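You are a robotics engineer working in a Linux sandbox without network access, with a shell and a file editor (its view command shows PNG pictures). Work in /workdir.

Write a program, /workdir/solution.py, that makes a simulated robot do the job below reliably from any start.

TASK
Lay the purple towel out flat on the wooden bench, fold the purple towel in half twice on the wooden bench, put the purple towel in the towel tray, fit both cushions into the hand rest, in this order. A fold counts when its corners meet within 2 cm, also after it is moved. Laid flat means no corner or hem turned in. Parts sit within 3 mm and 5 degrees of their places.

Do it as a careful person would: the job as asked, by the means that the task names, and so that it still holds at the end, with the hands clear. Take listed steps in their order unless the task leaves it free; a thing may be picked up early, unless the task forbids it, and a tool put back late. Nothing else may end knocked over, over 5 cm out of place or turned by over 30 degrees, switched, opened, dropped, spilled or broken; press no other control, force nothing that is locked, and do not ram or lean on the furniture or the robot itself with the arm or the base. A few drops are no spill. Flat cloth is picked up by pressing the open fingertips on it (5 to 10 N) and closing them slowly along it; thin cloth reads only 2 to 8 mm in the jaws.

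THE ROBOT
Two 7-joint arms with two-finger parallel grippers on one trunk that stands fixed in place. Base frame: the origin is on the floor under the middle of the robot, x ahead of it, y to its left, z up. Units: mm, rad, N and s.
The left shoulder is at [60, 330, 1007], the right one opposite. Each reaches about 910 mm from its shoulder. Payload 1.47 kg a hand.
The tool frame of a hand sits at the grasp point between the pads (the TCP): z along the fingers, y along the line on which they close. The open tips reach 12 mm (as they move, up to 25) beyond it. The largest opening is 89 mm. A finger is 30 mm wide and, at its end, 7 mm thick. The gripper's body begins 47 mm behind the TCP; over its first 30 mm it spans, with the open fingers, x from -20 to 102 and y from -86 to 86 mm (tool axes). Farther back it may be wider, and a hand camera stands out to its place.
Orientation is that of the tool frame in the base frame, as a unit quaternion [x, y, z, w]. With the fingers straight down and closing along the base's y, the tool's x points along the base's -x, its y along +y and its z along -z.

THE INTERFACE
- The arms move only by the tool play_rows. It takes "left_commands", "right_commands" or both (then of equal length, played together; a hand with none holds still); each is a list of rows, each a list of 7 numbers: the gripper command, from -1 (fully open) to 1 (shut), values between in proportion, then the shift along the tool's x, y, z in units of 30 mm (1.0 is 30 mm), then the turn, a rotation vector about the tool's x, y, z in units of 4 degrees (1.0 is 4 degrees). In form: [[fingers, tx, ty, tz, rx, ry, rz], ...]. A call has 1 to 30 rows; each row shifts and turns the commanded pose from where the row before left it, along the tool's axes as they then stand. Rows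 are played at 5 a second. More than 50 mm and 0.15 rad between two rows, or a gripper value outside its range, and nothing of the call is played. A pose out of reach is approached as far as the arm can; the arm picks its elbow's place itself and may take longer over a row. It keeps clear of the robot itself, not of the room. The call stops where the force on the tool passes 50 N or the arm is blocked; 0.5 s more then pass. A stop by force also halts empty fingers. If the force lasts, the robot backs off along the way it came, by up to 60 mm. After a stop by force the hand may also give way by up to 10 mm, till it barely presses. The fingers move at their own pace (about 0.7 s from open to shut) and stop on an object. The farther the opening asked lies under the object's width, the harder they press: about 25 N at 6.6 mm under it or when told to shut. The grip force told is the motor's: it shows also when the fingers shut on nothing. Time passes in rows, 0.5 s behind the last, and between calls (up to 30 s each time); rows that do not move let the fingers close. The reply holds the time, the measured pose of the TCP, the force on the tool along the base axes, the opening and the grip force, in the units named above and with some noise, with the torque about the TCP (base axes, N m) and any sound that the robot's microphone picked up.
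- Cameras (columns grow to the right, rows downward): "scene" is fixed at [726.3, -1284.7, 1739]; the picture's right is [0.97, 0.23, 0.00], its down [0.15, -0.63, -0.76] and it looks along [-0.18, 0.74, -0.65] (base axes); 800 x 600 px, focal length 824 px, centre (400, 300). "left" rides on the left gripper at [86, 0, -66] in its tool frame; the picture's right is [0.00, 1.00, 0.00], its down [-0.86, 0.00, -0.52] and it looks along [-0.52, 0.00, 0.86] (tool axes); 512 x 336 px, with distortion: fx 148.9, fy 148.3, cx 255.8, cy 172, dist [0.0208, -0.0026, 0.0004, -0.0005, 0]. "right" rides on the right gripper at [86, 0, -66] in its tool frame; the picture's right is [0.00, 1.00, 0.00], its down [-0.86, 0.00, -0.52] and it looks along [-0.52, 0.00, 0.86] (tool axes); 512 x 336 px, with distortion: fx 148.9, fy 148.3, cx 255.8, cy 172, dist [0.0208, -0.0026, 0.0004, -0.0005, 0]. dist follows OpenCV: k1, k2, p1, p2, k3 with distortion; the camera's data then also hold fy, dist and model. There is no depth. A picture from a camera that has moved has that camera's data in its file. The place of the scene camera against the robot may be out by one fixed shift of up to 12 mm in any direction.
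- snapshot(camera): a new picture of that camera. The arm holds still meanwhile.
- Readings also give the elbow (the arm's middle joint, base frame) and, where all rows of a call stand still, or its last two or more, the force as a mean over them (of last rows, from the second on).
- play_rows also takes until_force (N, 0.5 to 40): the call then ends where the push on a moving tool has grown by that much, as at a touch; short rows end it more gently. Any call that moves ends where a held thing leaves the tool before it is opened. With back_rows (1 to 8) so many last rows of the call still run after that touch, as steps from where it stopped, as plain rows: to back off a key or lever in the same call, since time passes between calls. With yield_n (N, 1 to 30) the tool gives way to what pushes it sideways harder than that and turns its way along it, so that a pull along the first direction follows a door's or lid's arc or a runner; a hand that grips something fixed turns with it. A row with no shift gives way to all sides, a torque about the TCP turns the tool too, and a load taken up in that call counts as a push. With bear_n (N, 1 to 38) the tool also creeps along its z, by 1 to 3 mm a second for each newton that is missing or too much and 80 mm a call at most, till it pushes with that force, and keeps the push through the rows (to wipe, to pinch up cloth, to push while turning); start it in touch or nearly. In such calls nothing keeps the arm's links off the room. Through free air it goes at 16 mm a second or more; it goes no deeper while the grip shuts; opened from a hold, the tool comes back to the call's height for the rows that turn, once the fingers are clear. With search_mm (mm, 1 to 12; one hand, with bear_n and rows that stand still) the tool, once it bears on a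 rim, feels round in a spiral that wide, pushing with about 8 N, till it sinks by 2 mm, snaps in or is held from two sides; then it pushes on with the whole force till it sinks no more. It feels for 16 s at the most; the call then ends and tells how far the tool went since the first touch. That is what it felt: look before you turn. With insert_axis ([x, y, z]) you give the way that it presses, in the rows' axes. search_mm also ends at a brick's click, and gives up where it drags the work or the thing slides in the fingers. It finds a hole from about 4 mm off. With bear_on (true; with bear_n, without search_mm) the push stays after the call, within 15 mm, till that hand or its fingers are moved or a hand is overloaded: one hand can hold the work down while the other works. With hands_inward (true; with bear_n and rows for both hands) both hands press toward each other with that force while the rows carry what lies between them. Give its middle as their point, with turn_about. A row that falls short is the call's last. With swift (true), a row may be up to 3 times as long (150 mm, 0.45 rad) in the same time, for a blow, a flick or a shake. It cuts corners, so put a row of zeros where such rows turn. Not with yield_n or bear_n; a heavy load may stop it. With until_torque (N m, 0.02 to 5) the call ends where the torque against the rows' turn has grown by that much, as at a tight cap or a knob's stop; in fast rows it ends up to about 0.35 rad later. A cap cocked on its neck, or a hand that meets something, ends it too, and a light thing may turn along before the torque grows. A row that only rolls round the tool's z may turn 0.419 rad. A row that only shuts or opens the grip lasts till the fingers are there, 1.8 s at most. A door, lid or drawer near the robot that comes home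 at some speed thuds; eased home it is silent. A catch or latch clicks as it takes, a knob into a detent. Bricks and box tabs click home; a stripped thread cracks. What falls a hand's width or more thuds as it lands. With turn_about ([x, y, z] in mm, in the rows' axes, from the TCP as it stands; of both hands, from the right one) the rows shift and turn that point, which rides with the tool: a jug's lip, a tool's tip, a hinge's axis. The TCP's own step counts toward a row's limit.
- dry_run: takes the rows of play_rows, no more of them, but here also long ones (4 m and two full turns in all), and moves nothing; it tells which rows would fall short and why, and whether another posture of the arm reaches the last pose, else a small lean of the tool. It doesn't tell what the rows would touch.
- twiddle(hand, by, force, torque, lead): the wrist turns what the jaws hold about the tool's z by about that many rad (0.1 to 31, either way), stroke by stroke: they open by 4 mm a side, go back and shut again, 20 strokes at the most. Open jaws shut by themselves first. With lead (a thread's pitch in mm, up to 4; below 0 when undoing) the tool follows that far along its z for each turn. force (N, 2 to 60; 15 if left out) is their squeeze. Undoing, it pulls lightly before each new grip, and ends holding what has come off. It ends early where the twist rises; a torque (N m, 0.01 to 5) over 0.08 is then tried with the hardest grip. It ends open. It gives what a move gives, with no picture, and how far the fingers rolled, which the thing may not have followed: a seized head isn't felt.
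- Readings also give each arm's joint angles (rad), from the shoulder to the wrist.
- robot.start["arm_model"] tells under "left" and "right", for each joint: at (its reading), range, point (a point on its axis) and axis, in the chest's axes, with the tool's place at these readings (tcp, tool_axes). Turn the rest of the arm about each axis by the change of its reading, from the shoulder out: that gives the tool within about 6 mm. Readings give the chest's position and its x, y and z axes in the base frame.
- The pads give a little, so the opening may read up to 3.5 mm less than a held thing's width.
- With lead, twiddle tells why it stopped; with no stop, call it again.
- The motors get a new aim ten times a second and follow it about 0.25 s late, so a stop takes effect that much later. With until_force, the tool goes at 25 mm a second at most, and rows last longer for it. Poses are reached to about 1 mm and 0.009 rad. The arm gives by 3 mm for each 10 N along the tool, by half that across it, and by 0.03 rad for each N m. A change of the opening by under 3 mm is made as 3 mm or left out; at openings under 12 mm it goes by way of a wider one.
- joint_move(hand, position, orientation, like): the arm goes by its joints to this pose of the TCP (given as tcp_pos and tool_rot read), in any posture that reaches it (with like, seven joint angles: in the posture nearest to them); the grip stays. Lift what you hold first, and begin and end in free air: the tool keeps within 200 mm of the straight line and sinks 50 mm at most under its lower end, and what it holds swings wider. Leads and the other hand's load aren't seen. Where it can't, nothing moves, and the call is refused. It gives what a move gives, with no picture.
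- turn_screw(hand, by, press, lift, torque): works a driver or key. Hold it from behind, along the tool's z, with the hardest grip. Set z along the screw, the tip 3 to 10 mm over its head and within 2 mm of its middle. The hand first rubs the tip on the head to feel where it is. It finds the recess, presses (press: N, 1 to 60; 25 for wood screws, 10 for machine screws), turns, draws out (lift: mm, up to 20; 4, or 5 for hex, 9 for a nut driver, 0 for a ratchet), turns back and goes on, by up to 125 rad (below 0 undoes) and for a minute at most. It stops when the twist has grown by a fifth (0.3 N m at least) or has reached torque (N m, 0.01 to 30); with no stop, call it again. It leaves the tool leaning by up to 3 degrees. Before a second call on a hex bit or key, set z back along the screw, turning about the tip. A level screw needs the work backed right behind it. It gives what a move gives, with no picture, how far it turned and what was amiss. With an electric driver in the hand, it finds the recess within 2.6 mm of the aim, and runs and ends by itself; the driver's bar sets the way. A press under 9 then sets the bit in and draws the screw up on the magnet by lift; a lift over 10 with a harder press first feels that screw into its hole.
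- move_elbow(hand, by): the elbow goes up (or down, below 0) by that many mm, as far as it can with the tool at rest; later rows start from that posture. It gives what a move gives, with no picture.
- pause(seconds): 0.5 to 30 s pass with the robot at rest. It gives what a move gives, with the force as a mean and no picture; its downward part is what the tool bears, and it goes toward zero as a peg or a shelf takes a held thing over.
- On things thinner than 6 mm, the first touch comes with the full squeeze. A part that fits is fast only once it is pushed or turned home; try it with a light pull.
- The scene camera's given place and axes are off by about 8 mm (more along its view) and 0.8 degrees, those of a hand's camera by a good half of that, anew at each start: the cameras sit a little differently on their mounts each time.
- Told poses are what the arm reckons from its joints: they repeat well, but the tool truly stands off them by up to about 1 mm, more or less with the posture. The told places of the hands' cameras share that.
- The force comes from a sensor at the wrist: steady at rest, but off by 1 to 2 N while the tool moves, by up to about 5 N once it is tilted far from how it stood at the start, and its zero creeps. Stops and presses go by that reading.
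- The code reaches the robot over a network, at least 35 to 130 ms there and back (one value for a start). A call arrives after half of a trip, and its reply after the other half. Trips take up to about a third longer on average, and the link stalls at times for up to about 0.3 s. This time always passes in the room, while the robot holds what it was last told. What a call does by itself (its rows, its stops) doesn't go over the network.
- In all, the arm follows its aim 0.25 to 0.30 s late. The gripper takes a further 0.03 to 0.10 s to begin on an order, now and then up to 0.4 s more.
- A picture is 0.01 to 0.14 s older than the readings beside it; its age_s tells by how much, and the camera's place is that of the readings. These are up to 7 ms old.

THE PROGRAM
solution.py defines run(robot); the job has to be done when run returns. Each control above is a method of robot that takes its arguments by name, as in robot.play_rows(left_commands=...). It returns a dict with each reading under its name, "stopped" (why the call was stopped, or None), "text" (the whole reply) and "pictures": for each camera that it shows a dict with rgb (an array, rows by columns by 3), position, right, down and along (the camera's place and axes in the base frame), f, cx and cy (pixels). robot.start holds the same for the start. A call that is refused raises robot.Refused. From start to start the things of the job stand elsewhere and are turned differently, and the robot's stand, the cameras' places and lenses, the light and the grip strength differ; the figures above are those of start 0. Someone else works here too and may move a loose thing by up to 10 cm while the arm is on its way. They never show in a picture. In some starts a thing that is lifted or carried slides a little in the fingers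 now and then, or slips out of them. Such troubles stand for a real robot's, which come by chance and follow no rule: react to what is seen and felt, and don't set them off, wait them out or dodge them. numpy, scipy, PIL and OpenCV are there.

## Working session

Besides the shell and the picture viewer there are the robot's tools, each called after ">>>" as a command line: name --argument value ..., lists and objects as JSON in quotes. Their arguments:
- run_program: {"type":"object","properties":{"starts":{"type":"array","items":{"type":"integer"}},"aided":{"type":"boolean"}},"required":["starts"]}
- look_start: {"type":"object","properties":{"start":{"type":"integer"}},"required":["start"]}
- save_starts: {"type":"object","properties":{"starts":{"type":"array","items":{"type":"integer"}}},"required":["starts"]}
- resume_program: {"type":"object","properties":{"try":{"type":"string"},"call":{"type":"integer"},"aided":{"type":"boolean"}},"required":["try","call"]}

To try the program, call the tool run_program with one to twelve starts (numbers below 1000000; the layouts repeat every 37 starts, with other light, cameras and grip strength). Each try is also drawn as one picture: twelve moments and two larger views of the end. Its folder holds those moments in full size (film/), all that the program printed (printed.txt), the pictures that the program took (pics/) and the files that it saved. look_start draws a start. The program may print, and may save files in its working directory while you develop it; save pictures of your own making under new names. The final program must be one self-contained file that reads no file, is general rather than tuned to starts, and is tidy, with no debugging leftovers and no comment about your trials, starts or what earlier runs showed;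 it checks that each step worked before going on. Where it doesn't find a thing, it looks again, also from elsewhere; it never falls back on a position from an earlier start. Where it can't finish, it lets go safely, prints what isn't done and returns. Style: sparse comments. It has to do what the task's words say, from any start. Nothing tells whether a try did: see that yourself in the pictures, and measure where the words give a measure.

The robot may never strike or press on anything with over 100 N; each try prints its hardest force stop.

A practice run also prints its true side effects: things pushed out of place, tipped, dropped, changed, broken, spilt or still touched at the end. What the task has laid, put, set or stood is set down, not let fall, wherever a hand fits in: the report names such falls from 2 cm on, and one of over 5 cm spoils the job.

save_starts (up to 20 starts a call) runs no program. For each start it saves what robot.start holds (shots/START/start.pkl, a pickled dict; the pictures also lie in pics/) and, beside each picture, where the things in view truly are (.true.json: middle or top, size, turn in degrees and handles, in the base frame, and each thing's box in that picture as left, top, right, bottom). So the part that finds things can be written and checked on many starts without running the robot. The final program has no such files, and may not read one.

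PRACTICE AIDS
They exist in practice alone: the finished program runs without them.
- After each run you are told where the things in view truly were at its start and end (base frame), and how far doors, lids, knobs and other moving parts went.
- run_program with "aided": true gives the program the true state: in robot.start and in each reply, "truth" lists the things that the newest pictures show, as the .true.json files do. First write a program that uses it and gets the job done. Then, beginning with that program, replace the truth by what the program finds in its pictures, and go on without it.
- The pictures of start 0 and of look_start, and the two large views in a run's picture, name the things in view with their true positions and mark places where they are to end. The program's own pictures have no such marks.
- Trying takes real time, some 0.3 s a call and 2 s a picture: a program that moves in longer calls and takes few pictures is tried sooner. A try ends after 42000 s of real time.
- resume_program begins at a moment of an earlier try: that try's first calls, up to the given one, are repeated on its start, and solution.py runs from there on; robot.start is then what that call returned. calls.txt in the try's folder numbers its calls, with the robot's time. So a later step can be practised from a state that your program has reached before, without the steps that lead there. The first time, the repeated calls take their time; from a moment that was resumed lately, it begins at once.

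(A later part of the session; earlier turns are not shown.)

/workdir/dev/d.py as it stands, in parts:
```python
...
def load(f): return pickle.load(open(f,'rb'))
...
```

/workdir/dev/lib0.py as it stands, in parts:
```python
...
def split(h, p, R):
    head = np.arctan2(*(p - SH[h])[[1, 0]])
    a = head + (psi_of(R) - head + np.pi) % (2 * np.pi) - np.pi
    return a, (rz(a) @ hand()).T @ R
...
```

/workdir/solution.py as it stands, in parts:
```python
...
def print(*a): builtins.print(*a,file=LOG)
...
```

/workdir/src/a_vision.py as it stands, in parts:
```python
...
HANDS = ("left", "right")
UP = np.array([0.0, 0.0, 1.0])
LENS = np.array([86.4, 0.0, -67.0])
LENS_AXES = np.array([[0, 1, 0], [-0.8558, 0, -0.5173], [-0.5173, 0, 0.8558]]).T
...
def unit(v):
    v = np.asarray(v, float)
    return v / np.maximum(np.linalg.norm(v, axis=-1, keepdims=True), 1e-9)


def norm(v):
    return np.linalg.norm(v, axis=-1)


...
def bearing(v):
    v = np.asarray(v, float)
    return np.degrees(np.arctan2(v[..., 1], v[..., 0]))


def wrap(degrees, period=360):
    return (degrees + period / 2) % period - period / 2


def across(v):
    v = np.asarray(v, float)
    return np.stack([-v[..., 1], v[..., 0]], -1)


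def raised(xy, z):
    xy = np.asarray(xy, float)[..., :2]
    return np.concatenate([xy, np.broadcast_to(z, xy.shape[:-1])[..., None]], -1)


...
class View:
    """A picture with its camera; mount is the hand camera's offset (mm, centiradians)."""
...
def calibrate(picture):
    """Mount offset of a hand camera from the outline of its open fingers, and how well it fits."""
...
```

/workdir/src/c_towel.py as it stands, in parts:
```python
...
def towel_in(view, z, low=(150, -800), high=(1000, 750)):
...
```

```bash
cd /workdir && cat dev/lib0.py dev/d.py dev/mont.py; cat solution.py | tail -60
```

```text
import numpy as np, cv2, pickle, time
from scipy.spatial.transform import Rotation as Rot
import builtins
LOG=open('log.txt','a',buffering=1)
def print(*a): builtins.print(*a,file=LOG)
np.set_printoptions(precision=1, suppress=True, linewidth=200)
Z = np.array([0, 0, 1.0])
SH = {'left': np.array([60, 330, 1007.]), 'right': np.array([60, -330, 1007.])}
def rz(a): return Rot.from_euler('z', a).as_matrix()
def hand(psi=0.0, tilt=0.0, roll=0.0):
    """camera towards psi (deg); tilt>0 points the fingers to the camera side"""
    return rz(np.radians(psi)) @ np.diag([1., -1, -1]) @ Rot.from_euler('y', tilt, degrees=True).as_matrix() @ Rot.from_euler('x', roll, degrees=True).as_matrix()
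def gcmd(w): return float(np.clip(1 - 2 * w / 89.0, -1, 1))
def psi_of(R):
    x = R[:, 0] - R[2, 0] * (R[:, 2] - Z) / (R[2, 2] - 1)
    return np.arctan2(x[1], x[0])
def split(h, p, R):
    head = np.arctan2(*(p - SH[h])[[1, 0]])
    a = head + (psi_of(R) - head + np.pi) % (2 * np.pi) - np.pi
    return a, (rz(a) @ hand()).T @ R
class Bot:
    def __init__(s, robot):
        s.r = robot
        s.last = robot.start
        s.w = {h: (robot.start[h + '_gripper_width'] if robot.start[h + '_gripper_width']>12 else 0) for h in ('left', 'right')} if 'left_gripper_width' in robot.start else {}
        s.n = 0
    def pos(s, h): return np.array(s.last[h + '_tcp_pos'], float)
    def rot(s, h): return Rot.from_quat(s.last[h + '_tool_rot']).as_matrix()
    def play(s, **k):
        s.last = s.r.play_rows(**k)
        extra=[l for l in s.last['text'].split('\n') if not l.startswith(('time_s','left_','right_','chest','left joints','right joints'))]
        if extra: print('  TXT', [e[:150] for e in extra if 'as much as was asked' not in e] or 'touch')
        return s.last
    def rows(s, h, poses):
        p, R = s.pos(h), s.rot(h)
        out = []
        for q, Q, w in poses:
            out.append([gcmd(w)] + [float(v) for v in R.T @ (q - p) / 30] + [float(v) for v in np.degrees(Rot.from_matrix(R.T @ Q).as_rotvec()) / 4])
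            p, R = q, Q
        return out
    def path(s, ways, step=40, **kw):
        """ways: {hand:[(pos,R,width),...]} same length"""
        cur = {h: (s.pos(h), s.rot(h), s.w[h]) for h in ways}
        seq = {h: [] for h in ways}
        for i in range(len(next(iter(ways.values())))):
            n, seg = 1, {}
            for h in ways:
                p, R, w = cur[h]
                q, Q, v = (tuple(ways[h][i]) + (None, None))[:3]
                q = p if q is None else np.array(q, float); Q = R if Q is None else Q; v = w if v is None else v
                a, A = split(h, p, R); b, B = split(h, q, Q)
                t = Rot.from_matrix(A.T @ B).as_rotvec()
                n = max(n, int(np.ceil(np.linalg.norm(q - p) / step)), int(np.ceil((abs(b - a) + np.linalg.norm(t)) / 0.14)))
                seg[h] = (p, q, a, b, A, t, w, v); cur[h] = (q, Q, v)
            for h, (p, q, a, b, A, t, w, v) in seg.items():
                for k in np.arange(1, n + 1) / n:
                    seq[h].append((p + (q - p) * k, rz(a + (b - a) * k) @ hand() @ A @ Rot.from_rotvec(t * k).as_matrix(), v))
        N = len(next(iter(seq.values())))
        for i in range(0, N, 30):
            s.play(**{h + '_commands': s.rows(h, seq[h][i:i + 30]) for h in seq}, **kw)
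            for h in seq: s.w[h] = seq[h][min(i + 29, N - 1)][2]
            if s.last['stopped']: break
        return s.last
    def move(s, step=40, **k):
        ways = {h: [k.pop(h)] for h in ('left', 'right') if h in k}
        return s.path(ways, step, **k)
    def grip(s, widths, n=1, hold=0, **kw):
        cmd = {}
        for h, w in widths.items():
            cmd[h + '_commands'] = [[gcmd(s.w[h] + (w - s.w[h]) * min(1, (k + 1) / n)), 0, 0, 0, 0, 0, 0] for k in range(n + hold)]
            s.w[h] = w
        return s.play(**cmd, **kw)
    def snap(s, c, name=None):
        s.shot = s.r.snapshot(camera=c)
        p = s.shot['pictures'][c]
        if name: pickle.dump((p, s.shot.get('truth'), {k:v for k,v in s.last.items() if k!='pictures'}), open(name + '.pkl', 'wb'))
        return p
    def st(s, tag, *hs):
        print(tag, 't=%.1f' % s.last['time_s'], *[(h[0], s.last[h + '_tcp_pos'], 'F', s.last[h + '_contact_force'], 'w', s.last[h + '_gripper_width'], s.last[h + '_gripper_force']) for h in hs])
    def tw(s, tag=''):
        t = thing(s.last, 'purple towel')
        if t: print('   towel', tag, np.array(t[0]['own_corners']).astype(int).tolist(), t[0]['lies_open'], 'top', t[0]['top_z'], {k:v for k,v in t[0].items() if k not in('name','centre','corners','own_corners','lies_open','top_z','box')})
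        return np.array(t[0]['own_corners']) if t else None
def thing(rep, name):
    return [o for o in rep['truth'] if o['name'] == name]

def tip(w): return float(np.interp(w,[0,20,40,60,89],[24.4,25,24,20.9,12.1]))
CAM=np.array([86,0,-66.])
def view_pose(xy, H=330, psi=0, tilt=15):
    R=hand(psi,tilt)
    return np.array([xy[0],xy[1],740+H])-R@CAM, R
PARK={'left':([400,300,1020],hand(0),89),'right':([400,-400,1020],hand(0),89)}
def near_psi(h,p,psi,pref=None):
    head=np.degrees(np.arctan2(*(p-SH[h][:2])[[1,0]])) if pref is None else pref
    return head+(psi-head+90)%180-90
def pinch(b, g, w=40, f=7):
    """g: {hand:(xy,psi)}"""
    b.path({h:[([*p,850],hand(a),w),([*p,740+tip(w)+12],)] for h,(p,a) in g.items()})
    b.grip({h:w for h in g},n=1,hold=3,bear_n=f); b.st('press',*g)
    b.grip({h:0 for h in g},n=6,hold=1,bear_n=f); b.st('shut',*g); b.tw()

def reach(h,p,R):
    w=np.array(p,float)-247*R[:,2]-SH[h]; ax=w@R[:,2]; lat=np.linalg.norm(w-ax*R[:,2])
    return np.hypot(ax,lat-76)
def view_at(h,xy,H,tilt=15,dpsi=0):
    psi=np.degrees(np.arctan2(*(np.array(xy[:2])-SH[h][:2])[[1,0]]))+dpsi
    for back in range(0,400,15):
        q=np.array(xy[:2])-back*np.array([np.cos(np.radians(psi-dpsi)),np.sin(np.radians(psi-dpsi))])
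        t=min(max(tilt,tilt+np.degrees(np.arctan2(back,H))),60) if dpsi==0 else tilt
        p,R=view_pose(q,H,psi,t)
        if reach(h,p,R)<625: break
    return p,R,89
import sys,glob,pickle,os,json
sys.path.insert(0,'/workdir/dev')
for f in sorted(glob.glob('/workdir/src/[a-y]_*.py')): exec(compile(open(f).read(),f,'exec'))
from PIL import Image
from mont import mont
np.set_printoptions(precision=2, suppress=True, linewidth=200)
def load(f): return pickle.load(open(f,'rb'))
def rect(v,c,half,z,res=0.5,yaw=0):
    hx,hy=(half,half) if np.isscalar(half) else half
    a,b=np.meshgrid(np.arange(-hx,hx,res),np.arange(hy,-hy,-res))
    P=raised(np.array(c[:2])+a[...,None]*ray(yaw)+b[...,None]*ray(yaw+90),z)
    uv=v.project(P).astype(np.float32)
    return np.clip(cv2.remap(v.rgb,uv[...,0],uv[...,1],cv2.INTER_CUBIC),0,255).astype(np.uint8)
def thing(t,n): return [o for o in t if o['name']==n]
def draw(t,truth=None,size=None,extra=()):
    pl=t.plan; im=np.clip(pl.rgb,0,255).astype(np.uint8)
    k=1.0
    im=np.ascontiguousarray(im[::-1,::-1]); H,W=im.shape[:2]
    def px(p): q=(np.array(p[:2])-pl.low)/pl.cell; return int(round(W-1-q[1])),int(round(H-1-q[0]))
    for p in t.line[::2]:
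        x,y=px(p); im[np.clip(y,0,H-1),np.clip(x,0,W-1)]=(255,0,0)
    for tp in t.tips:
        cv2.circle(im,px(tp.point),3,(0,255,0),1)
        cv2.putText(im,'%.2f %d'%(tp.grade,tp.angle),tuple(np.add(px(tp.point+tp.out*18),(-25,0)).tolist()),0,0.4,(0,0,0),1,cv2.LINE_AA)
        cv2.putText(im,'%d %d'%tuple(tp.runs),tuple(np.add(px(tp.point+tp.out*18),(-25,12)).tolist()),0,0.35,(0,0,120),1,cv2.LINE_AA)
    if truth:
        for o in thing(truth,'purple towel'):
            for i,c in enumerate(o['own_corners']):
                cv2.drawMarker(im,px(c),(0,0,255),cv2.MARKER_CROSS,7); cv2.putText(im,str(i),px(c),0,0.4,(0,255,255),1)
    for p in extra: cv2.circle(im,px(p),7,(255,255,0),2)
    return Image.fromarray(im)
import sys
from PIL import Image, ImageDraw
def mont(files,out,cols,w=None,labels=None):
    ims=[Image.open(f).convert('RGB') if isinstance(f,str) else f for f in files]
    if w: ims=[i.resize((w,int(i.height*w/i.width)),Image.LANCZOS) for i in ims]
    W=max(i.width for i in ims);H=max(i.height for i in ims)
    rows=(len(ims)+cols-1)//cols
    M=Image.new('RGB',(W*cols,H*rows))
    for k,i in enumerate(ims):
        i=i.copy()
        d=ImageDraw.Draw(i); d.text((3,3),labels[k] if labels else (files[k][-30:] if isinstance(files[k],str) else str(k)),fill=(255,0,0))
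        M.paste(i,((k%cols)*W,(k//cols)*H))
    M.save(out)
if __name__=='__main__':
    mont(sys.argv[4:],sys.argv[1],int(sys.argv[2]),int(sys.argv[3]) or None)
        ways = {h: [k.pop(h)] for h in ('left', 'right') if h in k}
        return s.path(ways, step, **k)
    def grip(s, widths, n=1, hold=0, **kw):
        cmd = {}
        for h, w in widths.items():
            cmd[h + '_commands'] = [[gcmd(s.w[h] + (w - s.w[h]) * min(1, (k + 1) / n)), 0, 0, 0, 0, 0, 0] for k in range(n + hold)]
            s.w[h] = w
        return s.play(**cmd, **kw)
    def snap(s, c, name=None):
        s.shot = s.r.snapshot(camera=c)
        p = s.shot['pictures'][c]
        if name: pickle.dump((p, s.shot.get('truth'), {k:v for k,v in s.last.items() if k!='pictures'}), open(name + '.pkl', 'wb'))
        return p
    def st(s, tag, *hs):
        print(tag, 't=%.1f' % s.last['time_s'], *[(h[0], s.last[h + '_tcp_pos'], 'F', s.last[h + '_contact_force'], 'w', s.last[h + '_gripper_width'], s.last[h + '_gripper_force']) for h in hs])
    def tw(s, tag=''):
        t = thing(s.last, 'purple towel')
        if t: print('   towel', tag, np.array(t[0]['own_corners']).astype(int).tolist(), t[0]['lies_open'], 'top', t[0]['top_z'], {k:v for k,v in t[0].items() if k not in('name','centre','corners','own_corners','lies_open','top_z','box')})
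        return np.array(t[0]['own_corners']) if t else None
def thing(rep, name):
    return [o for o in rep['truth'] if o['name'] == name]

def tip(w): return float(np.interp(w,[0,20,40,60,89],[24.4,25,24,20.9,12.1]))
CAM=np.array([86,0,-66.])
def view_pose(xy, H=330, psi=0, tilt=15):
    R=hand(psi,tilt)
    return np.array([xy[0],xy[1],740+H])-R@CAM, R
PARK={'left':([400,300,1020],hand(0),89),'right':([400,-400,1020],hand(0),89)}
def near_psi(h,p,psi,pref=None):
    head=np.degrees(np.arctan2(*(p-SH[h][:2])[[1,0]])) if pref is None else pref
    return head+(psi-head+90)%180-90
def pinch(b, g, w=40, f=7):
    """g: {hand:(xy,psi)}"""
    b.path({h:[([*p,850],hand(a),w),([*p,740+tip(w)+12],)] for h,(p,a) in g.items()})
    b.grip({h:w for h in g},n=1,hold=3,bear_n=f); b.st('press',*g)
    b.grip({h:0 for h in g},n=6,hold=1,bear_n=f); b.st('shut',*g); b.tw()

def reach(h,p,R):
    w=np.array(p,float)-247*R[:,2]-SH[h]; ax=w@R[:,2]; lat=np.linalg.norm(w-ax*R[:,2])
    return np.hypot(ax,lat-76)
def view_at(h,xy,H,tilt=15,dpsi=0):
    psi=np.degrees(np.arctan2(*(np.array(xy[:2])-SH[h][:2])[[1,0]]))+dpsi
    for back in range(0,400,15):
        q=np.array(xy[:2])-back*np.array([np.cos(np.radians(psi-dpsi)),np.sin(np.radians(psi-dpsi))])
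        t=min(max(tilt,tilt+np.degrees(np.arctan2(back,H))),60) if dpsi==0 else tilt
        p,R=view_pose(q,H,psi,t)
        if reach(h,p,R)<625: break
    return p,R,89
def run(robot):
    b = Bot(robot)
    t0=time.time()
    H=thing(b.last,'hand rest')[0]; Cs=thing(b.last,'cushion'); T=thing(b.last,'purple towel')[0]
    pickle.dump(robot.start,open('start.pkl','wb'))
    b.move(right=view_at('right',[540,-420],380,15), left=view_pose([480,150],380,0,15)+(89,)); b.snap('right','over'); b.snap('left','overl'); b.snap('scene','scene')
    for i,c in enumerate(Cs):
        b.move(right=view_at('right',c['centre'],190,20)); b.snap('right','c%d'%i)
    b.move(right=view_at('right',Cs[1]['centre'],230,0,100)); b.snap('right','cr')
    b.move(right=view_at('right',H['centre'],300,31)); b.snap('right','h0')
    b.move(right=view_at('right',H['centre'],205,31)); b.snap('right','h1')
    print(time.time()-t0)
```

View /workdir/start0/pics/000_scene.png

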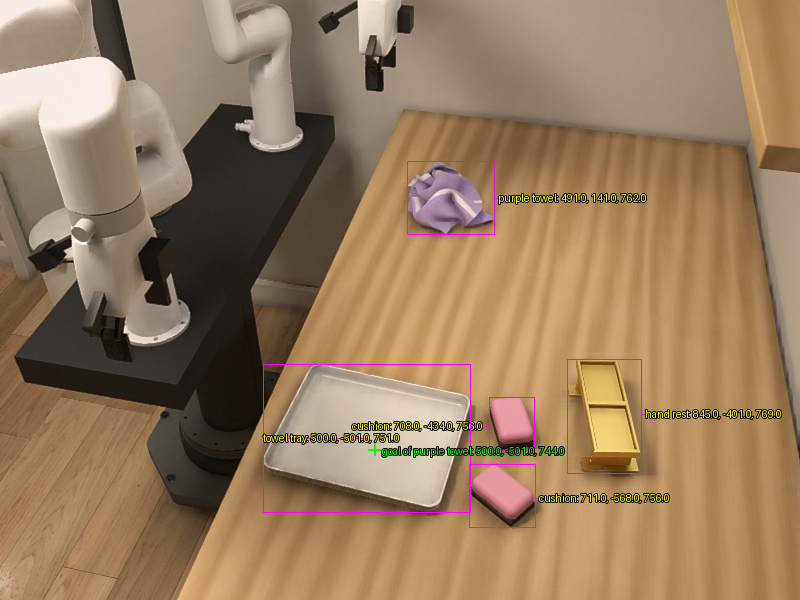

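```bash
cd /workdir && cat runs/006_start3/log.txt | cut -c1-260 | head -70; cat runs/006_start3/calls.txt | cut -c1-200| head -40; cat shots/0/pics/*scene.true.json 2>/dev/null | head -c 3000
```

```text
1 5.6 s play_rows
2 5.7 s snapshot
3 7.7 s play_rows
4 9.1 s play_rows
5 16.1 s play_rows
6 19.9 s play_rows
7 22.0 s play_rows
8 25.4 s play_rows
9 25.5 s snapshot
10 25.5 s snapshot
11 29.8 s play_rows
12 31.2 s play_rows
13 39.0 s play_rows
14 42.6 s play_rows
15 44.2 s play_rows
16 45.0 s play_rows
17 45.8 s play_rows
18 46.8 s play_rows
19 47.8 s play_rows
20 48.6 s play_rows
21 49.4 s play_rows
22 50.2 s play_rows
23 51.0 s play_rows
24 51.1 s snapshot
25 51.1 s snapshot
26 51.2 s snapshot
27 55.5 s play_rows
28 55.5 s snapshot
29 56.8 s play_rows
30 60.8 s play_rows
31 60.8 s snapshot
32 60.9 s snapshot
{"time_s": 0.0, "things": [{"name": "purple towel", "centre": [491.0, 141.0, 762.0], "corners": [[407.0, 194.0, 743.0], [479.0, 48.0, 759.0], [607.0, 109.0, 743.0], [512.0, 242.0, 760.0]], "top_z": 807.0, "own_corners": [[407.0, 194.0, 743.0], [494.0, 86.0, 743.0], [607.0, 109.0, 743.0], [438.0, 219.0, 755.0]], "lies_open": 0.26, "box": [407, 161, 494, 234]}, {"name": "wooden bench", "top": [730.0, -145.0, 740.0], "size": [1350.0, 800.0], "yaw": 90.0}, {"name": "mani tray", "top": [500.0, -501.0, 744.0], "size": [208.0, 258.0], "yaw": -94.0}, {"name": "hand rest", "centre": [845.0, -401.0, 769.0], "size": [188.0, 84.0, 58.0], "yaw": -79.0, "tilt": 0, "foot_top_z": [740.0, 798.0], "box": [567, 359, 641, 473]}, {"name": "cushion", "centre": [708.0, -434.0, 756.0], "size": [81.0, 53.0, 33.0], "yaw": -70.0, "tilt": 0, "foot_top_z": [740.0, 773.0], "box": [489, 397, 534, 450]}, {"name": "cushion", "centre": [711.0, -568.0, 756.0], "size": [81.0, 53.0, 33.0], "yaw": -34.0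, "tilt": 0, "foot_top_z": [740.0, 773.0], "box": [469, 464, 535, 527]}, {"name": "towel tray", "centre": [500.0, -501.0, 751.0], "size": [220.0, 270.0, 22.0], "yaw": -94.0, "tilt": 0, "foot_top_z": [740.0, 762.0], "box": [263, 364, 470, 512]}]}cat: runs/006_start3/log.txt: No such file or directory
```

```bash
cd /workdir && cat > src/d_arms.py <<'EOF'


def pose(point, turn, lean=(0, 0)):
    """TCP, bearing of the camera side, and the fingers' lean from straight down (degrees toward x and y)."""
    return np.r_[point, turn, lean].astype(float)


def frame(at):
    lean = Rotation.from_rotvec([at[5], -at[4], 0], degrees=True)
    return (lean * Rotation.from_euler("xz", [180, at[3]], degrees=True)).as_matrix()


def shifted(at, by):
    return at + np.r_[by, np.zeros(6 - len(by))]


def tip_length(opening):
    return float(np.interp(opening, [0, 20, 40, 60, 89], [24.4, 25, 24, 20.9, 12.1]))


def heading(hand, point):
    return bearing(np.asarray(point)[:2] - SHOULDER[hand][:2])


def wrist_turn(hand, point, turn, period=180, near=None):
    """The equivalent turn that is nearest to the middle of the wrist's range."""
    near = heading(hand, point) if near is None else near
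    return near + wrap(turn - near, period)


def slack(hand, at):
    """How much of the arm's length is left at this pose."""
    axis = frame(at)[:, 2]
    wrist = at[:3] - 247 * axis - SHOULDER[hand]
    along = wrist @ axis
    return 630 - np.hypot(along, norm(wrist - along * axis) - 76)


class Arms:
    def __init__(self, robot):
        self.robot = robot
        self.state = robot.start
        self.jaws = {hand: OPEN for hand in HANDS}

    def read(self, hand, name):
        return np.array(self.state[f"{hand}_{name}"], float)

    def at(self, hand):
        point = self.read(hand, "tcp_pos")
        axes = Rotation.from_quat(self.read(hand, "tool_rot")).as_matrix()
        lean = unit(axes[:2, 2]) * np.degrees(np.arccos(np.clip(-axes[2, 2], -1, 1)))
        upright = Rotation.from_rotvec([-lean[1], lean[0], 0], degrees=True).as_matrix() @ axes
        roll = np.degrees(self.read(hand, "joint angles")[6]) * (1 if hand == "left" else -1)
        return pose(point, wrist_turn(hand, point, bearing(upright[:, 0]), 360, heading(hand, point) + roll), lean)

    def play(self, rows, **options):
        self.state = self.robot.play_rows(**{f"{hand}_commands": rows[hand] for hand in rows}, **options)
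        return not self.state["stopped"]

    def row(self, hand, start=None, end=None):
        step = np.zeros(6)
        if start is not None:
            axes = frame(start)
            step[:3] = axes.T @ (end[:3] - start[:3]) / 30
            step[3:] = Rotation.from_matrix(axes.T @ frame(end)).as_rotvec(degrees=True) / 4
        return [float(np.clip(1 - 2 * self.jaws[hand] / OPEN, -1, 1))] + step.tolist()

    def move(self, ways, step=45, **options):
        """Takes the hands together through their poses; False if something stopped them."""
        ways = {hand: np.vstack([self.at(hand), way]) for hand, way in ways.items()}
        legs = np.abs(np.diff(list(ways.values()), axis=1))
        cost = np.maximum(norm(legs[..., :3]) / step, (legs[..., 3] + norm(legs[..., 4:])) / 7.5).max(0)
        clock = np.r_[0, np.cumsum(np.maximum(np.ceil(cost), 1))]
        ticks = np.arange(clock[-1] + 1)
        ways = {hand: np.stack([np.interp(ticks, clock, c) for c in way.T], -1) for hand, way in ways.items()}
        for first in range(0, len(ticks) - 1, 30):
            rows = {}
            for hand, way in ways.items():
                part = way[first:first + 31]
                rows[hand] = [self.row(hand, a, b) for a, b in zip(part, part[1:])]
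            if not self.play(rows, **options):
                return False
        return True

    def shift(self, hands, by, step=45, **options):
        return self.move({hand: shifted(self.at(hand), by) for hand in hands}, step, **options)

    def grip(self, hands, *openings, **options):
        rows = {hand: [] for hand in hands}
        for opening in openings:
            for hand in hands:
                self.jaws[hand] = opening
                rows[hand].append(self.row(hand))
        return self.play(rows, **options)

    def width(self, hand):
        return float(self.read(hand, "gripper_width"))
EOF
python3 - <<'EOF'
import re
s=open('/workdir/src/a_vision.py').read()
s=s.replace('UP = np.array([0.0, 0.0, 1.0])\n','SHOULDER = {"left": np.array([60.0, 330, 1007]), "right": np.array([60.0, -330, 1007])}\nOPEN = 89.0\n')
open('/workdir/src/a_vision.py','w').write(s)
EOF
cat > dev/build.py <<'EOF'
import sys,glob,re
# usage: build.py [devfile ...]   (none: final)
src=''.join(open(f).read() for f in sorted(glob.glob('/workdir/src/[a-z]_*.py')))
if len(sys.argv)>1:
    src+='\n\n'+open('/workdir/dev/hooks.py').read()
    for f in sys.argv[1:]:
        if f!='-': src+='\n\n'+open(f).read()
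else:
    src=''.join(l for l in src.splitlines(True) if not l.rstrip().endswith('# dev'))
compile(src,'solution.py','exec')
open('/workdir/solution.py','w').write(src)
print(len(src.splitlines()),'lines')
EOF
python3 - <<'EOF'
import pickle,glob
for f in sorted(glob.glob('/workdir/runs/006_start*/v2.pkl')):
    p,t,r=pickle.load(open(f,'rb'))
    print(f,[ (o['own_corners'],o['lies_open']) for o in t if o['name']=='purple towel'])
s=pickle.load(open('/workdir/shots/0/start.pkl','rb'))
print(s.keys()); print(s['arm_model']['left'])
EOF
cat runs/006_start3/printed.txt | cut -c1-250 | head -50
```

```text
/workdir/runs/006_start3/v2.pkl [([[433.0, 214.0, 743.0], [449.0, -181.0, 750.0], [712.0, -162.0, 757.0], [703.0, 173.0, 743.0]], 0.9)]
/workdir/runs/006_start30/v2.pkl [([[495.0, 191.0, 743.0], [439.0, 88.0, 742.0], [578.0, 123.0, 743.0], [707.0, 141.0, 750.0]], 0.42)]
/workdir/runs/006_start4/v2.pkl [([[456.0, 158.0, 743.0], [549.0, -218.0, 743.0], [701.0, -130.0, 765.0], [702.0, 139.0, 745.0]], 0.71)]
dict_keys(['stopped', 'text', 'time_s', 'left_tcp_pos', 'left_tool_rot', 'left_contact_force', 'left_wrist_torque', 'left_gripper_width', 'left_gripper_force', 'left_joint angles', 'left_elbow', 'right_tcp_pos', 'right_tool_rot', 'right_contact_force', 'right_wrist_torque', 'right_gripper_width', 'right_gripper_force', 'right_joint angles', 'right_elbow', 'chest position', 'chest axes', 'pictures', 'arm_model'])
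{'at': [0.5873, -0.15411, 0.11292, 1.89595, 0.01745, 1.39888, -2.44503], 'range': [[-3.05433, 3.05433], [-2.02458, 2.05949], [-3.05433, 3.05433], [-0.05236, 3.15905], [-3.05433, 3.05433], [-1.65806, 3.10669], [-3.05433, 3.05433]], 'point': [[60.0, 330.0, 0.0], [60.0, 330.0, 0.0], [22.5, 354.9, 289.5], [62.2, 321.4, 297.5], [330.5, 95.6, 315.3], [330.5, 95.6, 315.3], [388.8, 46.9, 218.3]], 'axis': [[0.0, 0.0, -1.0], [0.5541, 0.8325, 0.0], [0.1278, -0.0851, -0.9881], [0.6433, 0.7654, 0.0173], [-0.7562, 0.6316, 0.171], [0.6411, 0.7675, 0.0002], [-0.0002, -0.0001, 1.0]], 'slides': [False, False, False, False, False, False, False], 'tcp': [388.8, 46.9, 68.5], 'tool_axes': [[-1.0, -0.0007, -0.0002], [-0.0007, 1.0, 0.0001], [0.0002, 0.0001, -1.0]]}
wall 1798444584.7235174
   towel  [[389, 372, 743], [473, 262, 743], [588, 283, 743], [430, 395, 749]] 0.25 top 807.0 {}
   towel  [[389, 372, 743], [473, 262, 743], [588, 283, 743], [430, 395, 749]] 0.25 top 807.0 {}
press t=9.1 ('l', [575.2, 286.1, 767.6], 'F', [-0.5, 0.2, 4.4], 'w', 40.0, 0.8)
shut t=16.1 ('l', [576.1, 284.9, 767.8], 'F', [0.6, -1.2, 6.5], 'w', 7.7, 3.8)
   towel  [[389, 372, 743], [473, 262, 743], [590, 282, 751], [430, 395, 750]] 0.24 top 808.0 {}
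drag t=19.9 ('l', [540.3, -139.6, 768.5], 'F', [-0.5, 0.3, 3.9], 'w', 4.1, 21.3)
   towel  [[410, 165, 759], [475, 73, 743], [547, -151, 752], [663, 182, 743]] 0.47 top 779.0 {}
   towel  [[412, 167, 761], [475, 73, 743], [535, -159, 753], [668, 165, 743]] 0.47 top 780.0 {}
wall 180.81417155265808
   towel  [[412, 167, 760], [475, 73, 743], [530, -159, 745], [668, 165, 743]] 0.47 top 782.0 {}
   towel  [[412, 167, 760], [475, 73, 743], [530, -159, 745], [668, 165, 743]] 0.47 top 782.0 {}
press t=31.2 ('l', [657.2, 157.7, 767.1], 'F', [-1.3, 0.0, 5.4], 'w', 40.5, 1.1) ('r', [528.6, -145.3, 768.8], 'F', [-1.4, -0.5, 6.2], 'w', 40.8, 1.2)
shut t=39.0 ('l', [657.6, 158.7, 768.0], 'F', [-1.7, 1.0, 8.1], 'w', 8.0, 2.5) ('r', [529.4, -144.9, 769.5], 'F', [-0.4, 0.3, 6.1], 'w', 3.2, 18.9)
   towel  [[427, 176, 775], [478, 65, 743], [529, -147, 755], [674, 165, 742]] 0.47 top 781.0 {}
up t=42.6 ('l', [419.6, 121.0, 1095.9], 'F', [1.0, 0.3, -0.8], 'w', 3.2, 18.6) ('r', [419.3, -119.9, 1096.1], 'F', [-0.6, 0.5, -0.3], 'w', 3.2, 18.7)
   towel  [[337, 210, 846], [412, -166, 814], [416, -119, 1082], [427, 112, 1058]] 0.22 top 1083.0 {}
d240 t=44.2 ('l', [420.3, 119.6, 1099.9], 'F', [0.5, 0.3, 0.2], 'w', 3.2, 18.4) ('r', [419.6, -119.4, 1099.4], 'F', [-0.1, 0.6, -0.4], 'w', 3.2, 18.6)
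   towel  [[388, 218, 847], [405, -161, 818], [416, -119, 1086], [428, 110, 1062]] 0.18 top 1086.0 {}
d250 t=45.0 ('l', [419.8, 124.6, 1099.6], 'F', [0.2, 0.2, 0.0], 'w', 3.2, 18.2) ('r', [420.2, -124.7, 1100.5], 'F', [-0.2, 0.4, -0.6], 'w', 3.2, 19.1)
   towel  [[387, 218, 845], [420, -162, 817], [417, -124, 1087], [427, 115, 1062]] 0.18 top 1087.0 {}
d260 t=45.8 ('l', [420.5, 130.2, 1100.4], 'F', [0.2, 0.1, 0.0], 'w', 3.2, 18.7) ('r', [420.6, -130.7, 1100.0], 'F', [0.1, 0.3, -0.3], 'w', 3.2, 19.2)
   towel  [[385, 221, 844], [423, -161, 816], [417, -130, 1086], [428, 121, 1063]] 0.18 top 1087.0 {}
d270 t=46.8 ('l', [419.7, 135.2, 1099.6], 'F', [0.1, 0.3, 0.4], 'w', 3.2, 18.2) ('r', [419.7, -134.5, 1099.5], 'F', [0.0, 0.2, -0.6], 'w', 3.2, 18.9)
   towel  [[383, 221, 842], [418, -162, 815], [416, -134, 1086], [427, 126, 1062]] 0.18 top 1086.0 {}
d280 t=47.8 ('l', [420.2, 139.9, 1099.8], 'F', [-0.1, 0.1, 0.4], 'w', 3.2, 18.5) ('r', [420.1, -140.0, 1100.6], 'F', [-0.2, 0.4, -0.4], 'w', 3.2, 19.2)
   towel  [[383, 220, 840], [416, -165, 816], [416, -139, 1087], [428, 130, 1062]] 0.18 top 1087.0 {}
d290 t=48.6 ('l', [419.8, 145.0, 1100.5], 'F', [-0.1, -0.1, 0.2], 'w', 3.2, 18.7) ('r', [420.4, -144.8, 1100.0], 'F', [-0.3, 0.4, -0.2], 'w', 3.2, 18.8)
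   towel  [[377, 222, 840], [417, -164, 814], [417, -144, 1086], [427, 136, 1063]] 0.18 top 1087.0 {}
d300 t=49.4 ('l', [420.4, 149.2, 1099.3], 'F', [0.3, 0.2, 0.3], 'w', 3.2, 18.3) ('r', [419.4, -150.1, 1099.5], 'F', [-0.1, 0.2, -0.4], 'w', 3.2, 18.8)
   towel  [[378, 222, 838], [415, -165, 814], [416, -150, 1086], [428, 140, 1062]] 0.18 top 1086.0 {}
d310 t=50.2 ('l', [420.0, 155.6, 1100.3], 'F', [0.2, -0.1, 0.0], 'w', 3.2, 18.1) ('r', [419.5, -155.6, 1100.5], 'F', [0.0, 0.7, -0.1], 'w', 3.2, 19.3)
   towel  [[375, 222, 837], [418, -166, 815], [416, -155, 1087], [427, 146, 1062]] 0.17 top 1087.0 {}
d320 t=51.0 ('l', [419.7, 160.0, 1099.9], 'F', [0.4, 0.1, 0.1], 'w', 3.2, 18.3) ('r', [420.0, -159.4, 1099.5], 'F', [-0.2, 0.4, -0.2], 'w', 3.2, 19.0)
   towel  [[374, 223, 836], [417, -166, 814], [417, -159, 1086], [427, 151, 1062]] 0.16 top 1086.0 {}
laid t=55.5 ('l', [690.5, 156.6, 773.0], 'F', [-0.5, 0.2, 1.7], 'w', 3.2, 18.1) ('r', [690.4, -155.8, 773.2], 'F', [-0.5, 0.2, 0.9], 'w', 3.2, 18.4)
   towel  [[435, 214, 743], [448, -181, 751], [687, -155, 759], [695, 148, 743]] 0.87 top 773.0 {}
   towel  [[433, 214, 743], [449, -182, 751], [688, -140, 761], [703, 173, 743]] 0.88 top 772.0 {}
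   towel  [[433, 214, 743], [449, -181, 750], [712, -162, 757], [703, 173, 743]] 0.9 top 772.0 {}
wall 488.3758313655853
```

```bash
cd /workdir && cat > src/f_cell.py <<'EOF'


class Unfinished(Exception):
    pass


class Cell(Arms):
    """The arms with their cameras, over the bench."""

    def __init__(self, robot):
        super().__init__(robot)
        self.mount = {hand: calibrate(robot.start["pictures"][hand])[0] for hand in HANDS}
        self.top = 740.0
        self.place = np.array([540.0, 50.0])

    def picture(self, hand):
        return View(self.robot.snapshot(camera=hand)["pictures"][hand], self.mount[hand])

    def over(self, xy, height, turn, lean=(0, 0)):
        """Pose with the shut fingertips at this height over the bench."""
        at = pose(raised(xy, self.top + height), turn, lean)
        return shifted(at, -frame(at)[:, 2] * tip_length(0))

    def viewpoint(self, hand, xy, height, turn=0.0, tilt=15):
        """Pose with the camera over a spot, or as near as the arm gets."""
        back = ray(heading(hand, xy))
        for short in range(0, 400, 15):
            at = pose(np.zeros(3), turn, ray(turn) * tilt + back * np.degrees(np.arctan2(short, height)))
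            at[:3] = raised(xy - back * short, self.top + height) - frame(at) @ LENS
            if slack(hand, at) > 5:
                break
        return at

    def parked(self, hand):
        return pose([340, 330 if hand == "left" else -380, self.top + 270], 0)

    def travel(self, goals, clear=130):
        """Goes to the goals by a way above all that stands on the bench; a hand with no goal parks."""
        goals = {hand: goals.get(hand, self.parked(hand)) for hand in HANDS}
        ways = {}
        for hand, goal in goals.items():
            start, end = self.at(hand), goal.copy()
            start[2], end[2] = max(start[2], self.top + clear), max(end[2], self.top + clear)
            ways[hand] = [start, end, goal]
        return self.move(ways)

    def look(self, hand, xy, height, turn=0.0, tilt=15):
        self.travel({hand: self.viewpoint(hand, np.asarray(xy, float), height, turn, tilt)})
        return self.picture(hand)
EOF
cat > src/g_cloth.py <<'EOF'


LONG, SHORT = 400.0, 280.0
PINCH = 40.0
INSET = 13.0


class Cloth:
    """Flattens the towel, folds it and carries it."""

    def __init__(self, cell):
        self.cell = cell
        self.middle = np.array([460.0, 200.0])
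        self.held_at = []
        self.tried = []

    def look(self):
        cell = self.cell
        for height in (330, 330, 400):
            aim = np.clip(self.middle, (400, -150), (600, 300))
            towel = towel_in(cell.look("left", aim, height), cell.top + 5)
            if towel is None:
                self.middle = cell.place
                continue
            self.middle = towel.middle
            if norm(np.clip(self.middle, (400, -150), (600, 300)) - aim) < 90:
                note_towel(towel)  # dev
                return towel
        raise Unfinished("the towel is not in sight")

    def pinch(self, spots, opening=PINCH):
        """Presses the open fingertips on the cloth and shuts them; True if every hand holds some."""
        cell = self.cell
        for hand in spots:
            cell.jaws[hand] = opening
        cell.travel({hand: cell.over(xy, 22, turn) for hand, (xy, turn) in spots.items()})
        cell.grip(spots, *[opening] * 5, bear_n=7)
        note("press")  # dev
        cell.grip(spots, opening * 0.66, opening * 0.33, 0, bear_n=7)
        note("shut")  # dev
        return self.holding(spots)

    def holding(self, hands):
        return all(self.cell.width(hand) > 0.8 for hand in hands)

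    def let_go(self, hands, opening=PINCH):
        cell = self.cell
        cell.grip(hands, opening)
        cell.shift(hands, [0, 0, 70], 25)
        note("released")  # dev

    def drag(self, towel, tip):
        cell = self.cell
        spot = tip.point - tip.out * INSET
        ring = cell.place + ray(np.arange(0, 360, 15.0)) * (110, 195)
        pull = unit(ring - spot)
        goal = ring[np.argmax(norm(ring - towel.middle) + 40 * pull @ unit(spot - towel.middle))]
        hand = max(HANDS, key=lambda h: min(slack(h, cell.over(p, 0, 0)) for p in (spot, goal)) + 60 * (h == "left"))
        swing = wrap(bearing(goal - towel.middle) - bearing(tip.out))
        turn = wrist_turn(hand, spot, bearing(tip.out), near=heading(hand, (spot + goal) / 2) - swing / 2)
        note("drag", hand, spot, goal, turn, swing)  # dev
        if self.pinch({hand: (spot, turn)}):
            way = [(0.15, 60, 0.3), (0.85, 60, 1), (1, 8, 1)]
            cell.move({hand: [cell.over(spot + (goal - spot) * k, z, turn + swing * s) for k, z, s in way]}, 30)
            note("dragged")  # dev
        self.held_at = [cell.at(hand)[:2]]
        self.middle = (towel.middle + goal) / 2
        self.let_go([hand])

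    def spread(self, towel, tips):
        """Lifts an edge by its ends, pulls it taut and lays the towel down away from the robot."""
        cell = self.cell
        tips = dict(zip(HANDS, tips))
        edge = tips["left"].point - tips["right"].point
        flips = (towel.middle - tips["left"].point) @ across(edge) < 0
        spots, turns = {}, {}
        for hand, side in zip(HANDS, (1, -1)):
            out = tips[hand].out
            spot = tips[hand].point - out * INSET
            swing = wrap(side * (135 if flips else 45) - bearing(out)) + side * 90 * flips
            turn = wrist_turn(hand, spot, bearing(out), near=side * 45 - swing)
            spots[hand], turns[hand] = (spot, turn), turn + swing
        note("spread", spots, turns, flips)  # dev
        if not self.pinch(spots):
            return self.let_go(HANDS)

        def both(x, height, span, part=1.0):
            return {hand: cell.over((x, cell.place[1] + side * span / 2), height,
                                    spots[hand][1] + (turns[hand] - spots[hand][1]) * part)
                    for hand, side in zip(HANDS, (1, -1))}

        def through(*stations, **options):
            return cell.move({hand: [station[hand] for station in stations] for hand in HANDS}, **options)

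        span = min(norm(spots["left"][0] - spots["right"][0]) - 10, LONG - 70)
        start = cell.place[0] - SHORT / 2 - 60
        through(both(start, SHORT + 35, span, 0.7), step=35)
        note("lifted")  # dev
        through(both(start, SHORT + 35, LONG - 10, 0.7), step=5, until_force=3.5)
        note("taut")  # dev
        span = norm(cell.at("left")[:2] - cell.at("right")[:2]) - 6
        end = cell.place[0] + SHORT / 2 - 9
        through(both(start + 30, SHORT - 10, span, 0.8), both(end - 40, 35, span), both(end, 6, span), step=25)
        note("laid")  # dev
        self.held_at = [cell.at(hand)[:2] for hand in HANDS]
        self.middle = cell.place
        self.let_go(HANDS)

    def trust(self, tip):
        again = sum(norm(tip.point - p) < 20 for p in self.tried)
        known = any(norm(tip.point - p) < 40 for p in self.held_at)
        return max(tip.grade, 0.55 * known) * 0.5 ** again

    def best_edge(self, towel):
        best, choice = 0.3, None
        for a in towel.tips:
            for b in towel.tips:
                edge = a.point - b.point
                if edge[1] < 200 or not 290 < norm(edge) < LONG + 15:
                    continue
                if min(slack(hand, self.cell.over(tip.point, 60, 0)) for hand, tip in zip(HANDS, (a, b))) < 0:
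                    continue
                score = self.trust(a) * self.trust(b)
                if score > best:
                    best, choice = score, (a, b)
        return choice

    def flat_corners(self, towel):
        """Near left, near right, far right and far left corner, if the towel lies flat and square."""
        corners = []
        for way in (135, -135, -45, 45):
            tip = max(towel.tips, key=lambda t: t.point @ ray(way))
            if tip.grade < 0.6:
                return None
            corners.append(tip.point)
        corners = np.array(corners)
        sides = norm(corners - np.roll(corners, -1, 0))
        note("sides", sides, towel.area / LONG / SHORT)  # dev
        if np.abs(sides / [LONG, SHORT, LONG, SHORT] - 1).max() > 0.025 or towel.area < 0.96 * LONG * SHORT:
            return None
        return corners

    def flatten(self):
        for _ in range(5):
            towel = self.look()
            corners = self.flat_corners(towel)
            if corners is not None:
                return corners
            edge = self.best_edge(towel)
            if edge:
                self.spread(towel, edge)
            else:
                tip = max(towel.tips, key=lambda t: self.trust(t) + 0.3 * (t.out @ ray(-30)))
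                self.drag(towel, tip)
            self.tried = [tip.point for tip in edge or [tip]]
        raise Unfinished("the towel does not lie flat")
EOF
cat > dev/hooks.py <<'EOF'
import pickle, time, builtins, traceback
LOG = open('log.txt', 'a', buffering=1)
np.set_printoptions(precision=1, suppress=True, linewidth=220)
DEV = {'cell': None, 'n': 0, 'calls': 0, 't0': time.time()}
def log(*a): builtins.print(*a, file=LOG)
def thing(name):
    return [o for o in DEV.get('truth') or [] if o['name'] == name]
def tw():
    t = thing('purple towel')
    return 'T %s open %.2f top %d' % (np.array(t[0]['own_corners']).astype(int).tolist(), t[0]['lies_open'], t[0]['top_z']) if t else ''
def note(tag, *a):
    c = DEV['cell']
    if a:
        log('*', tag, *a); return
    log('[%d] %s t=%.1f wall=%d' % (DEV['calls'], tag, c.state.get('time_s', 0), time.time() - DEV['t0']),
        *['%s %s F%s w%.1f g%.0f' % (h[0], c.at(h), c.read(h, 'contact_force'), c.width(h), c.read(h, 'gripper_force')) for h in HANDS if c.at(h)[2] < 950 or c.jaws[h] < 20])
    if tw(): log('      ', tw())
def keep(name, obj):
    pickle.dump(obj, open(name + '.pkl', 'wb'))
def note_towel(t):
    DEV['n'] += 1
    keep('v%02d' % DEV['n'], (DEV['pic'], DEV.get('truth'), DEV['mount']))
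    log('[%d] look v%02d area %.2f' % (DEV['calls'], DEV['n'], t.area / 112000), [(tp.point.astype(int).tolist(), round(float(tp.grade), 2)) for tp in t.tips])
    if tw(): log('      ', tw())
class Spy:
    def __init__(s, robot):
        s._r = robot; s.start = robot.start; s.Refused = robot.Refused
        DEV['truth'] = robot.start.get('truth')
    def __getattr__(s, name):
        f = getattr(s._r, name)
        def call(**k):
            r = f(**k); DEV['calls'] += 1
            if r.get('truth'): DEV['truth'] = r['truth']
            if name == 'snapshot':
                DEV['pic'] = r['pictures'][k['camera']]
                DEV['mount'] = DEV['cell'].mount.get(k['camera']) if DEV['cell'] else None
            else:
                extra = [l[:200] for l in r['text'].split('\n') if l and not l.startswith(('time_s', 'left_', 'right_', 'chest', 'left joints', 'right joints'))]
                extra = [e if 'as much as was asked' not in e else 'touch' for e in extra]
                if extra: log('   TXT[%d]' % DEV['calls'], extra)
            return r
        return call
_init = Cell.__init__
def _cell_init(self, robot):
    DEV['cell'] = self
    _init(self, Spy(robot))
    log('mount', self.mount)
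    keep('mount', self.mount)
Cell.__init__ = _cell_init
def shot(cam, name):
    r = DEV['cell'].robot.snapshot(camera=cam)
    keep(name, (r['pictures'][cam], DEV.get('truth'), DEV['cell'].mount.get(cam)))
EOF
cat > dev/e1.py <<'EOF'
def run(robot):
    cell = Cell(robot)
    cloth = Cloth(cell)
    try:
        log('FLAT', cloth.flatten())
    except Exception:
        log(traceback.format_exc())
    note('end')
EOF
python3 dev/build.py dev/e1.py
```

```text
656 lines
```

>>> run_program --starts '[0,3,4,30]' --aided true

```text
start 0: the program ran to its end; ended at 126 s after 45 calls; force stops 0; side effects: none; picture: runs/008_start0/film.png
truly, at the start (base frame, mm): purple towel middle [491.0, 141.0, 762.0], its own corners [[407.0, 194.0, 743.0], [494.0, 86.0, 743.0], [607.0, 109.0, 743.0], [438.0, 219.0, 755.0]], 26% lying open; wooden bench top [730.0, -145.0, 740.0], turned 90.0 degrees; mani tray top [500.0, -501.0, 744.0], turned -94.0 degrees; hand rest middle [845.0, -401.0, 769.0], turned -79.0 degrees; cushion middle [708.0, -434.0, 756.0], turned -70.0 degrees; cushion middle [711.0, -568.0, 756.0], turned -34.0 degrees; towel tray middle [500.0, -501.0, 751.0], turned -94.0 degrees
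truly, at the end (base frame, mm): purple towel middle [515.0, 51.0, 755.0], its own corners [[392.0, 104.0, 743.0], [516.0, 101.0, 774.0], [533.0, -155.0, 743.0], [505.0, 137.0, 743.0]], 37% lying open; wooden bench top [730.0, -145.0, 740.0], turned 90.0 degrees; mani tray top [500.0, -501.0, 744.0], turned -94.0 degrees; hand rest middle [845.0, -401.0, 769.0], turned -79.0 degrees; cushion middle [708.0, -434.0, 756.0], turned -70.0 degrees; cushion middle [711.0, -568.0, 756.0], turned -34.0 degrees; towel tray middle [500.0, -501.0, 751.0], turned -94.0 degrees

start 3: the program ran to its end; ended at 104 s after 48 calls; force stops 0; side effects: none; picture: runs/008_start3/film.png
truly, at the start (base frame, mm): purple towel middle [473.0, 315.0, 763.0], its own corners [[389.0, 372.0, 743.0], [473.0, 262.0, 743.0], [588.0, 283.0, 743.0], [430.0, 395.0, 749.0]], 25% lying open; wooden bench top [630.0, -45.0, 740.0], turned 90.0 degrees; mani tray top [404.0, -390.0, 744.0], turned -93.0 degrees; hand rest middle [698.0, -374.0, 769.0], turned -96.0 degrees; cushion middle [597.0, -315.0, 756.0], turned -84.0 degrees; cushion middle [589.0, -460.0, 756.0], turned -90.0 degrees; towel tray middle [404.0, -390.0, 751.0], turned -93.0 degrees
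truly, at the end (base frame, mm): purple towel middle [504.0, -112.0, 752.0], its own corners [[284.0, -131.0, 743.0], [582.0, -87.0, 748.0], [554.0, -121.0, 743.0], [521.0, -44.0, 743.0]], 45% lying open; wooden bench top [630.0, -45.0, 740.0], turned 90.0 degrees; mani tray top [404.0, -390.0, 744.0], turned -93.0 degrees; hand rest middle [698.0, -374.0, 769.0], turned -96.0 degrees; cushion middle [597.0, -315.0, 756.0], turned -84.0 degrees; cushion middle [589.0, -460.0, 756.0], turned -90.0 degrees; towel tray middle [404.0, -390.0, 751.0], turned -93.0 degrees

start 4: the program ran to its end; ended at 109 s after 48 calls; force stops 0; side effects: none; picture: runs/008_start4/film.png
truly, at the start (base frame, mm): purple towel middle [471.0, 96.0, 762.0], its own corners [[378.0, 136.0, 743.0], [474.0, 37.0, 743.0], [587.0, 61.0, 743.0], [430.0, 242.0, 744.0]], 29% lying open; wooden bench top [680.0, -195.0, 740.0], turned 90.0 degrees; mani tray top [464.0, -558.0, 744.0], turned -90.0 degrees; hand rest middle [750.0, -472.0, 769.0], turned -101.0 degrees; cushion middle [645.0, -480.0, 756.0], turned -90.0 degrees; cushion middle [643.0, -588.0, 756.0], turned -89.0 degrees; towel tray middle [464.0, -558.0, 751.0], turned -90.0 degrees
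truly, at the end (base frame, mm): purple towel middle [479.0, -86.0, 753.0], its own corners [[376.0, 82.0, 751.0], [433.0, -214.0, 743.0], [685.0, -149.0, 743.0], [552.0, -116.0, 743.0]], 44% lying open; wooden bench top [680.0, -195.0, 740.0], turned 90.0 degrees; mani tray top [464.0, -558.0, 744.0], turned -90.0 degrees; hand rest middle [750.0, -472.0, 769.0], turned -101.0 degrees; cushion middle [645.0, -480.0, 756.0], turned -90.0 degrees; cushion middle [643.0, -588.0, 756.0], turned -89.0 degrees; towel tray middle [464.0, -558.0, 751.0], turned -90.0 degrees

start 30: the program ran to its end; ended at 112 s after 49 calls; force stops 0; side effects: none; picture: runs/008_start30/film.png
truly, at the start (base frame, mm): purple towel middle [411.0, 406.0, 762.0], its own corners [[328.0, 467.0, 743.0], [403.0, 351.0, 743.0], [521.0, 369.0, 745.0], [405.0, 560.0, 744.0]], 29% lying open; wooden bench top [630.0, 5.0, 740.0], turned 90.0 degrees; mani tray top [398.0, -371.0, 744.0], turned -93.0 degrees; hand rest middle [704.0, -290.0, 769.0], turned 78.0 degrees; cushion middle [588.0, -241.0, 756.0], turned -91.0 degrees; cushion middle [588.0, -423.0, 756.0], turned -89.0 degrees; towel tray middle [398.0, -371.0, 751.0], turned -93.0 degrees
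truly, at the end (base frame, mm): purple towel middle [488.0, -121.0, 753.0], its own corners [[293.0, -151.0, 761.0], [615.0, -171.0, 743.0], [580.0, -135.0, 743.0], [315.0, -67.0, 743.0]], 41% lying open; wooden bench top [630.0, 5.0, 740.0], turned 90.0 degrees; mani tray top [398.0, -371.0, 744.0], turned -93.0 degrees; hand rest middle [704.0, -290.0, 769.0], turned 78.0 degrees; cushion middle [588.0, -241.0, 756.0], turned -91.0 degrees; cushion middle [588.0, -423.0, 756.0], turned -89.0 degrees; towel tray middle [398.0, -371.0, 751.0], turned -93.0 degrees
```

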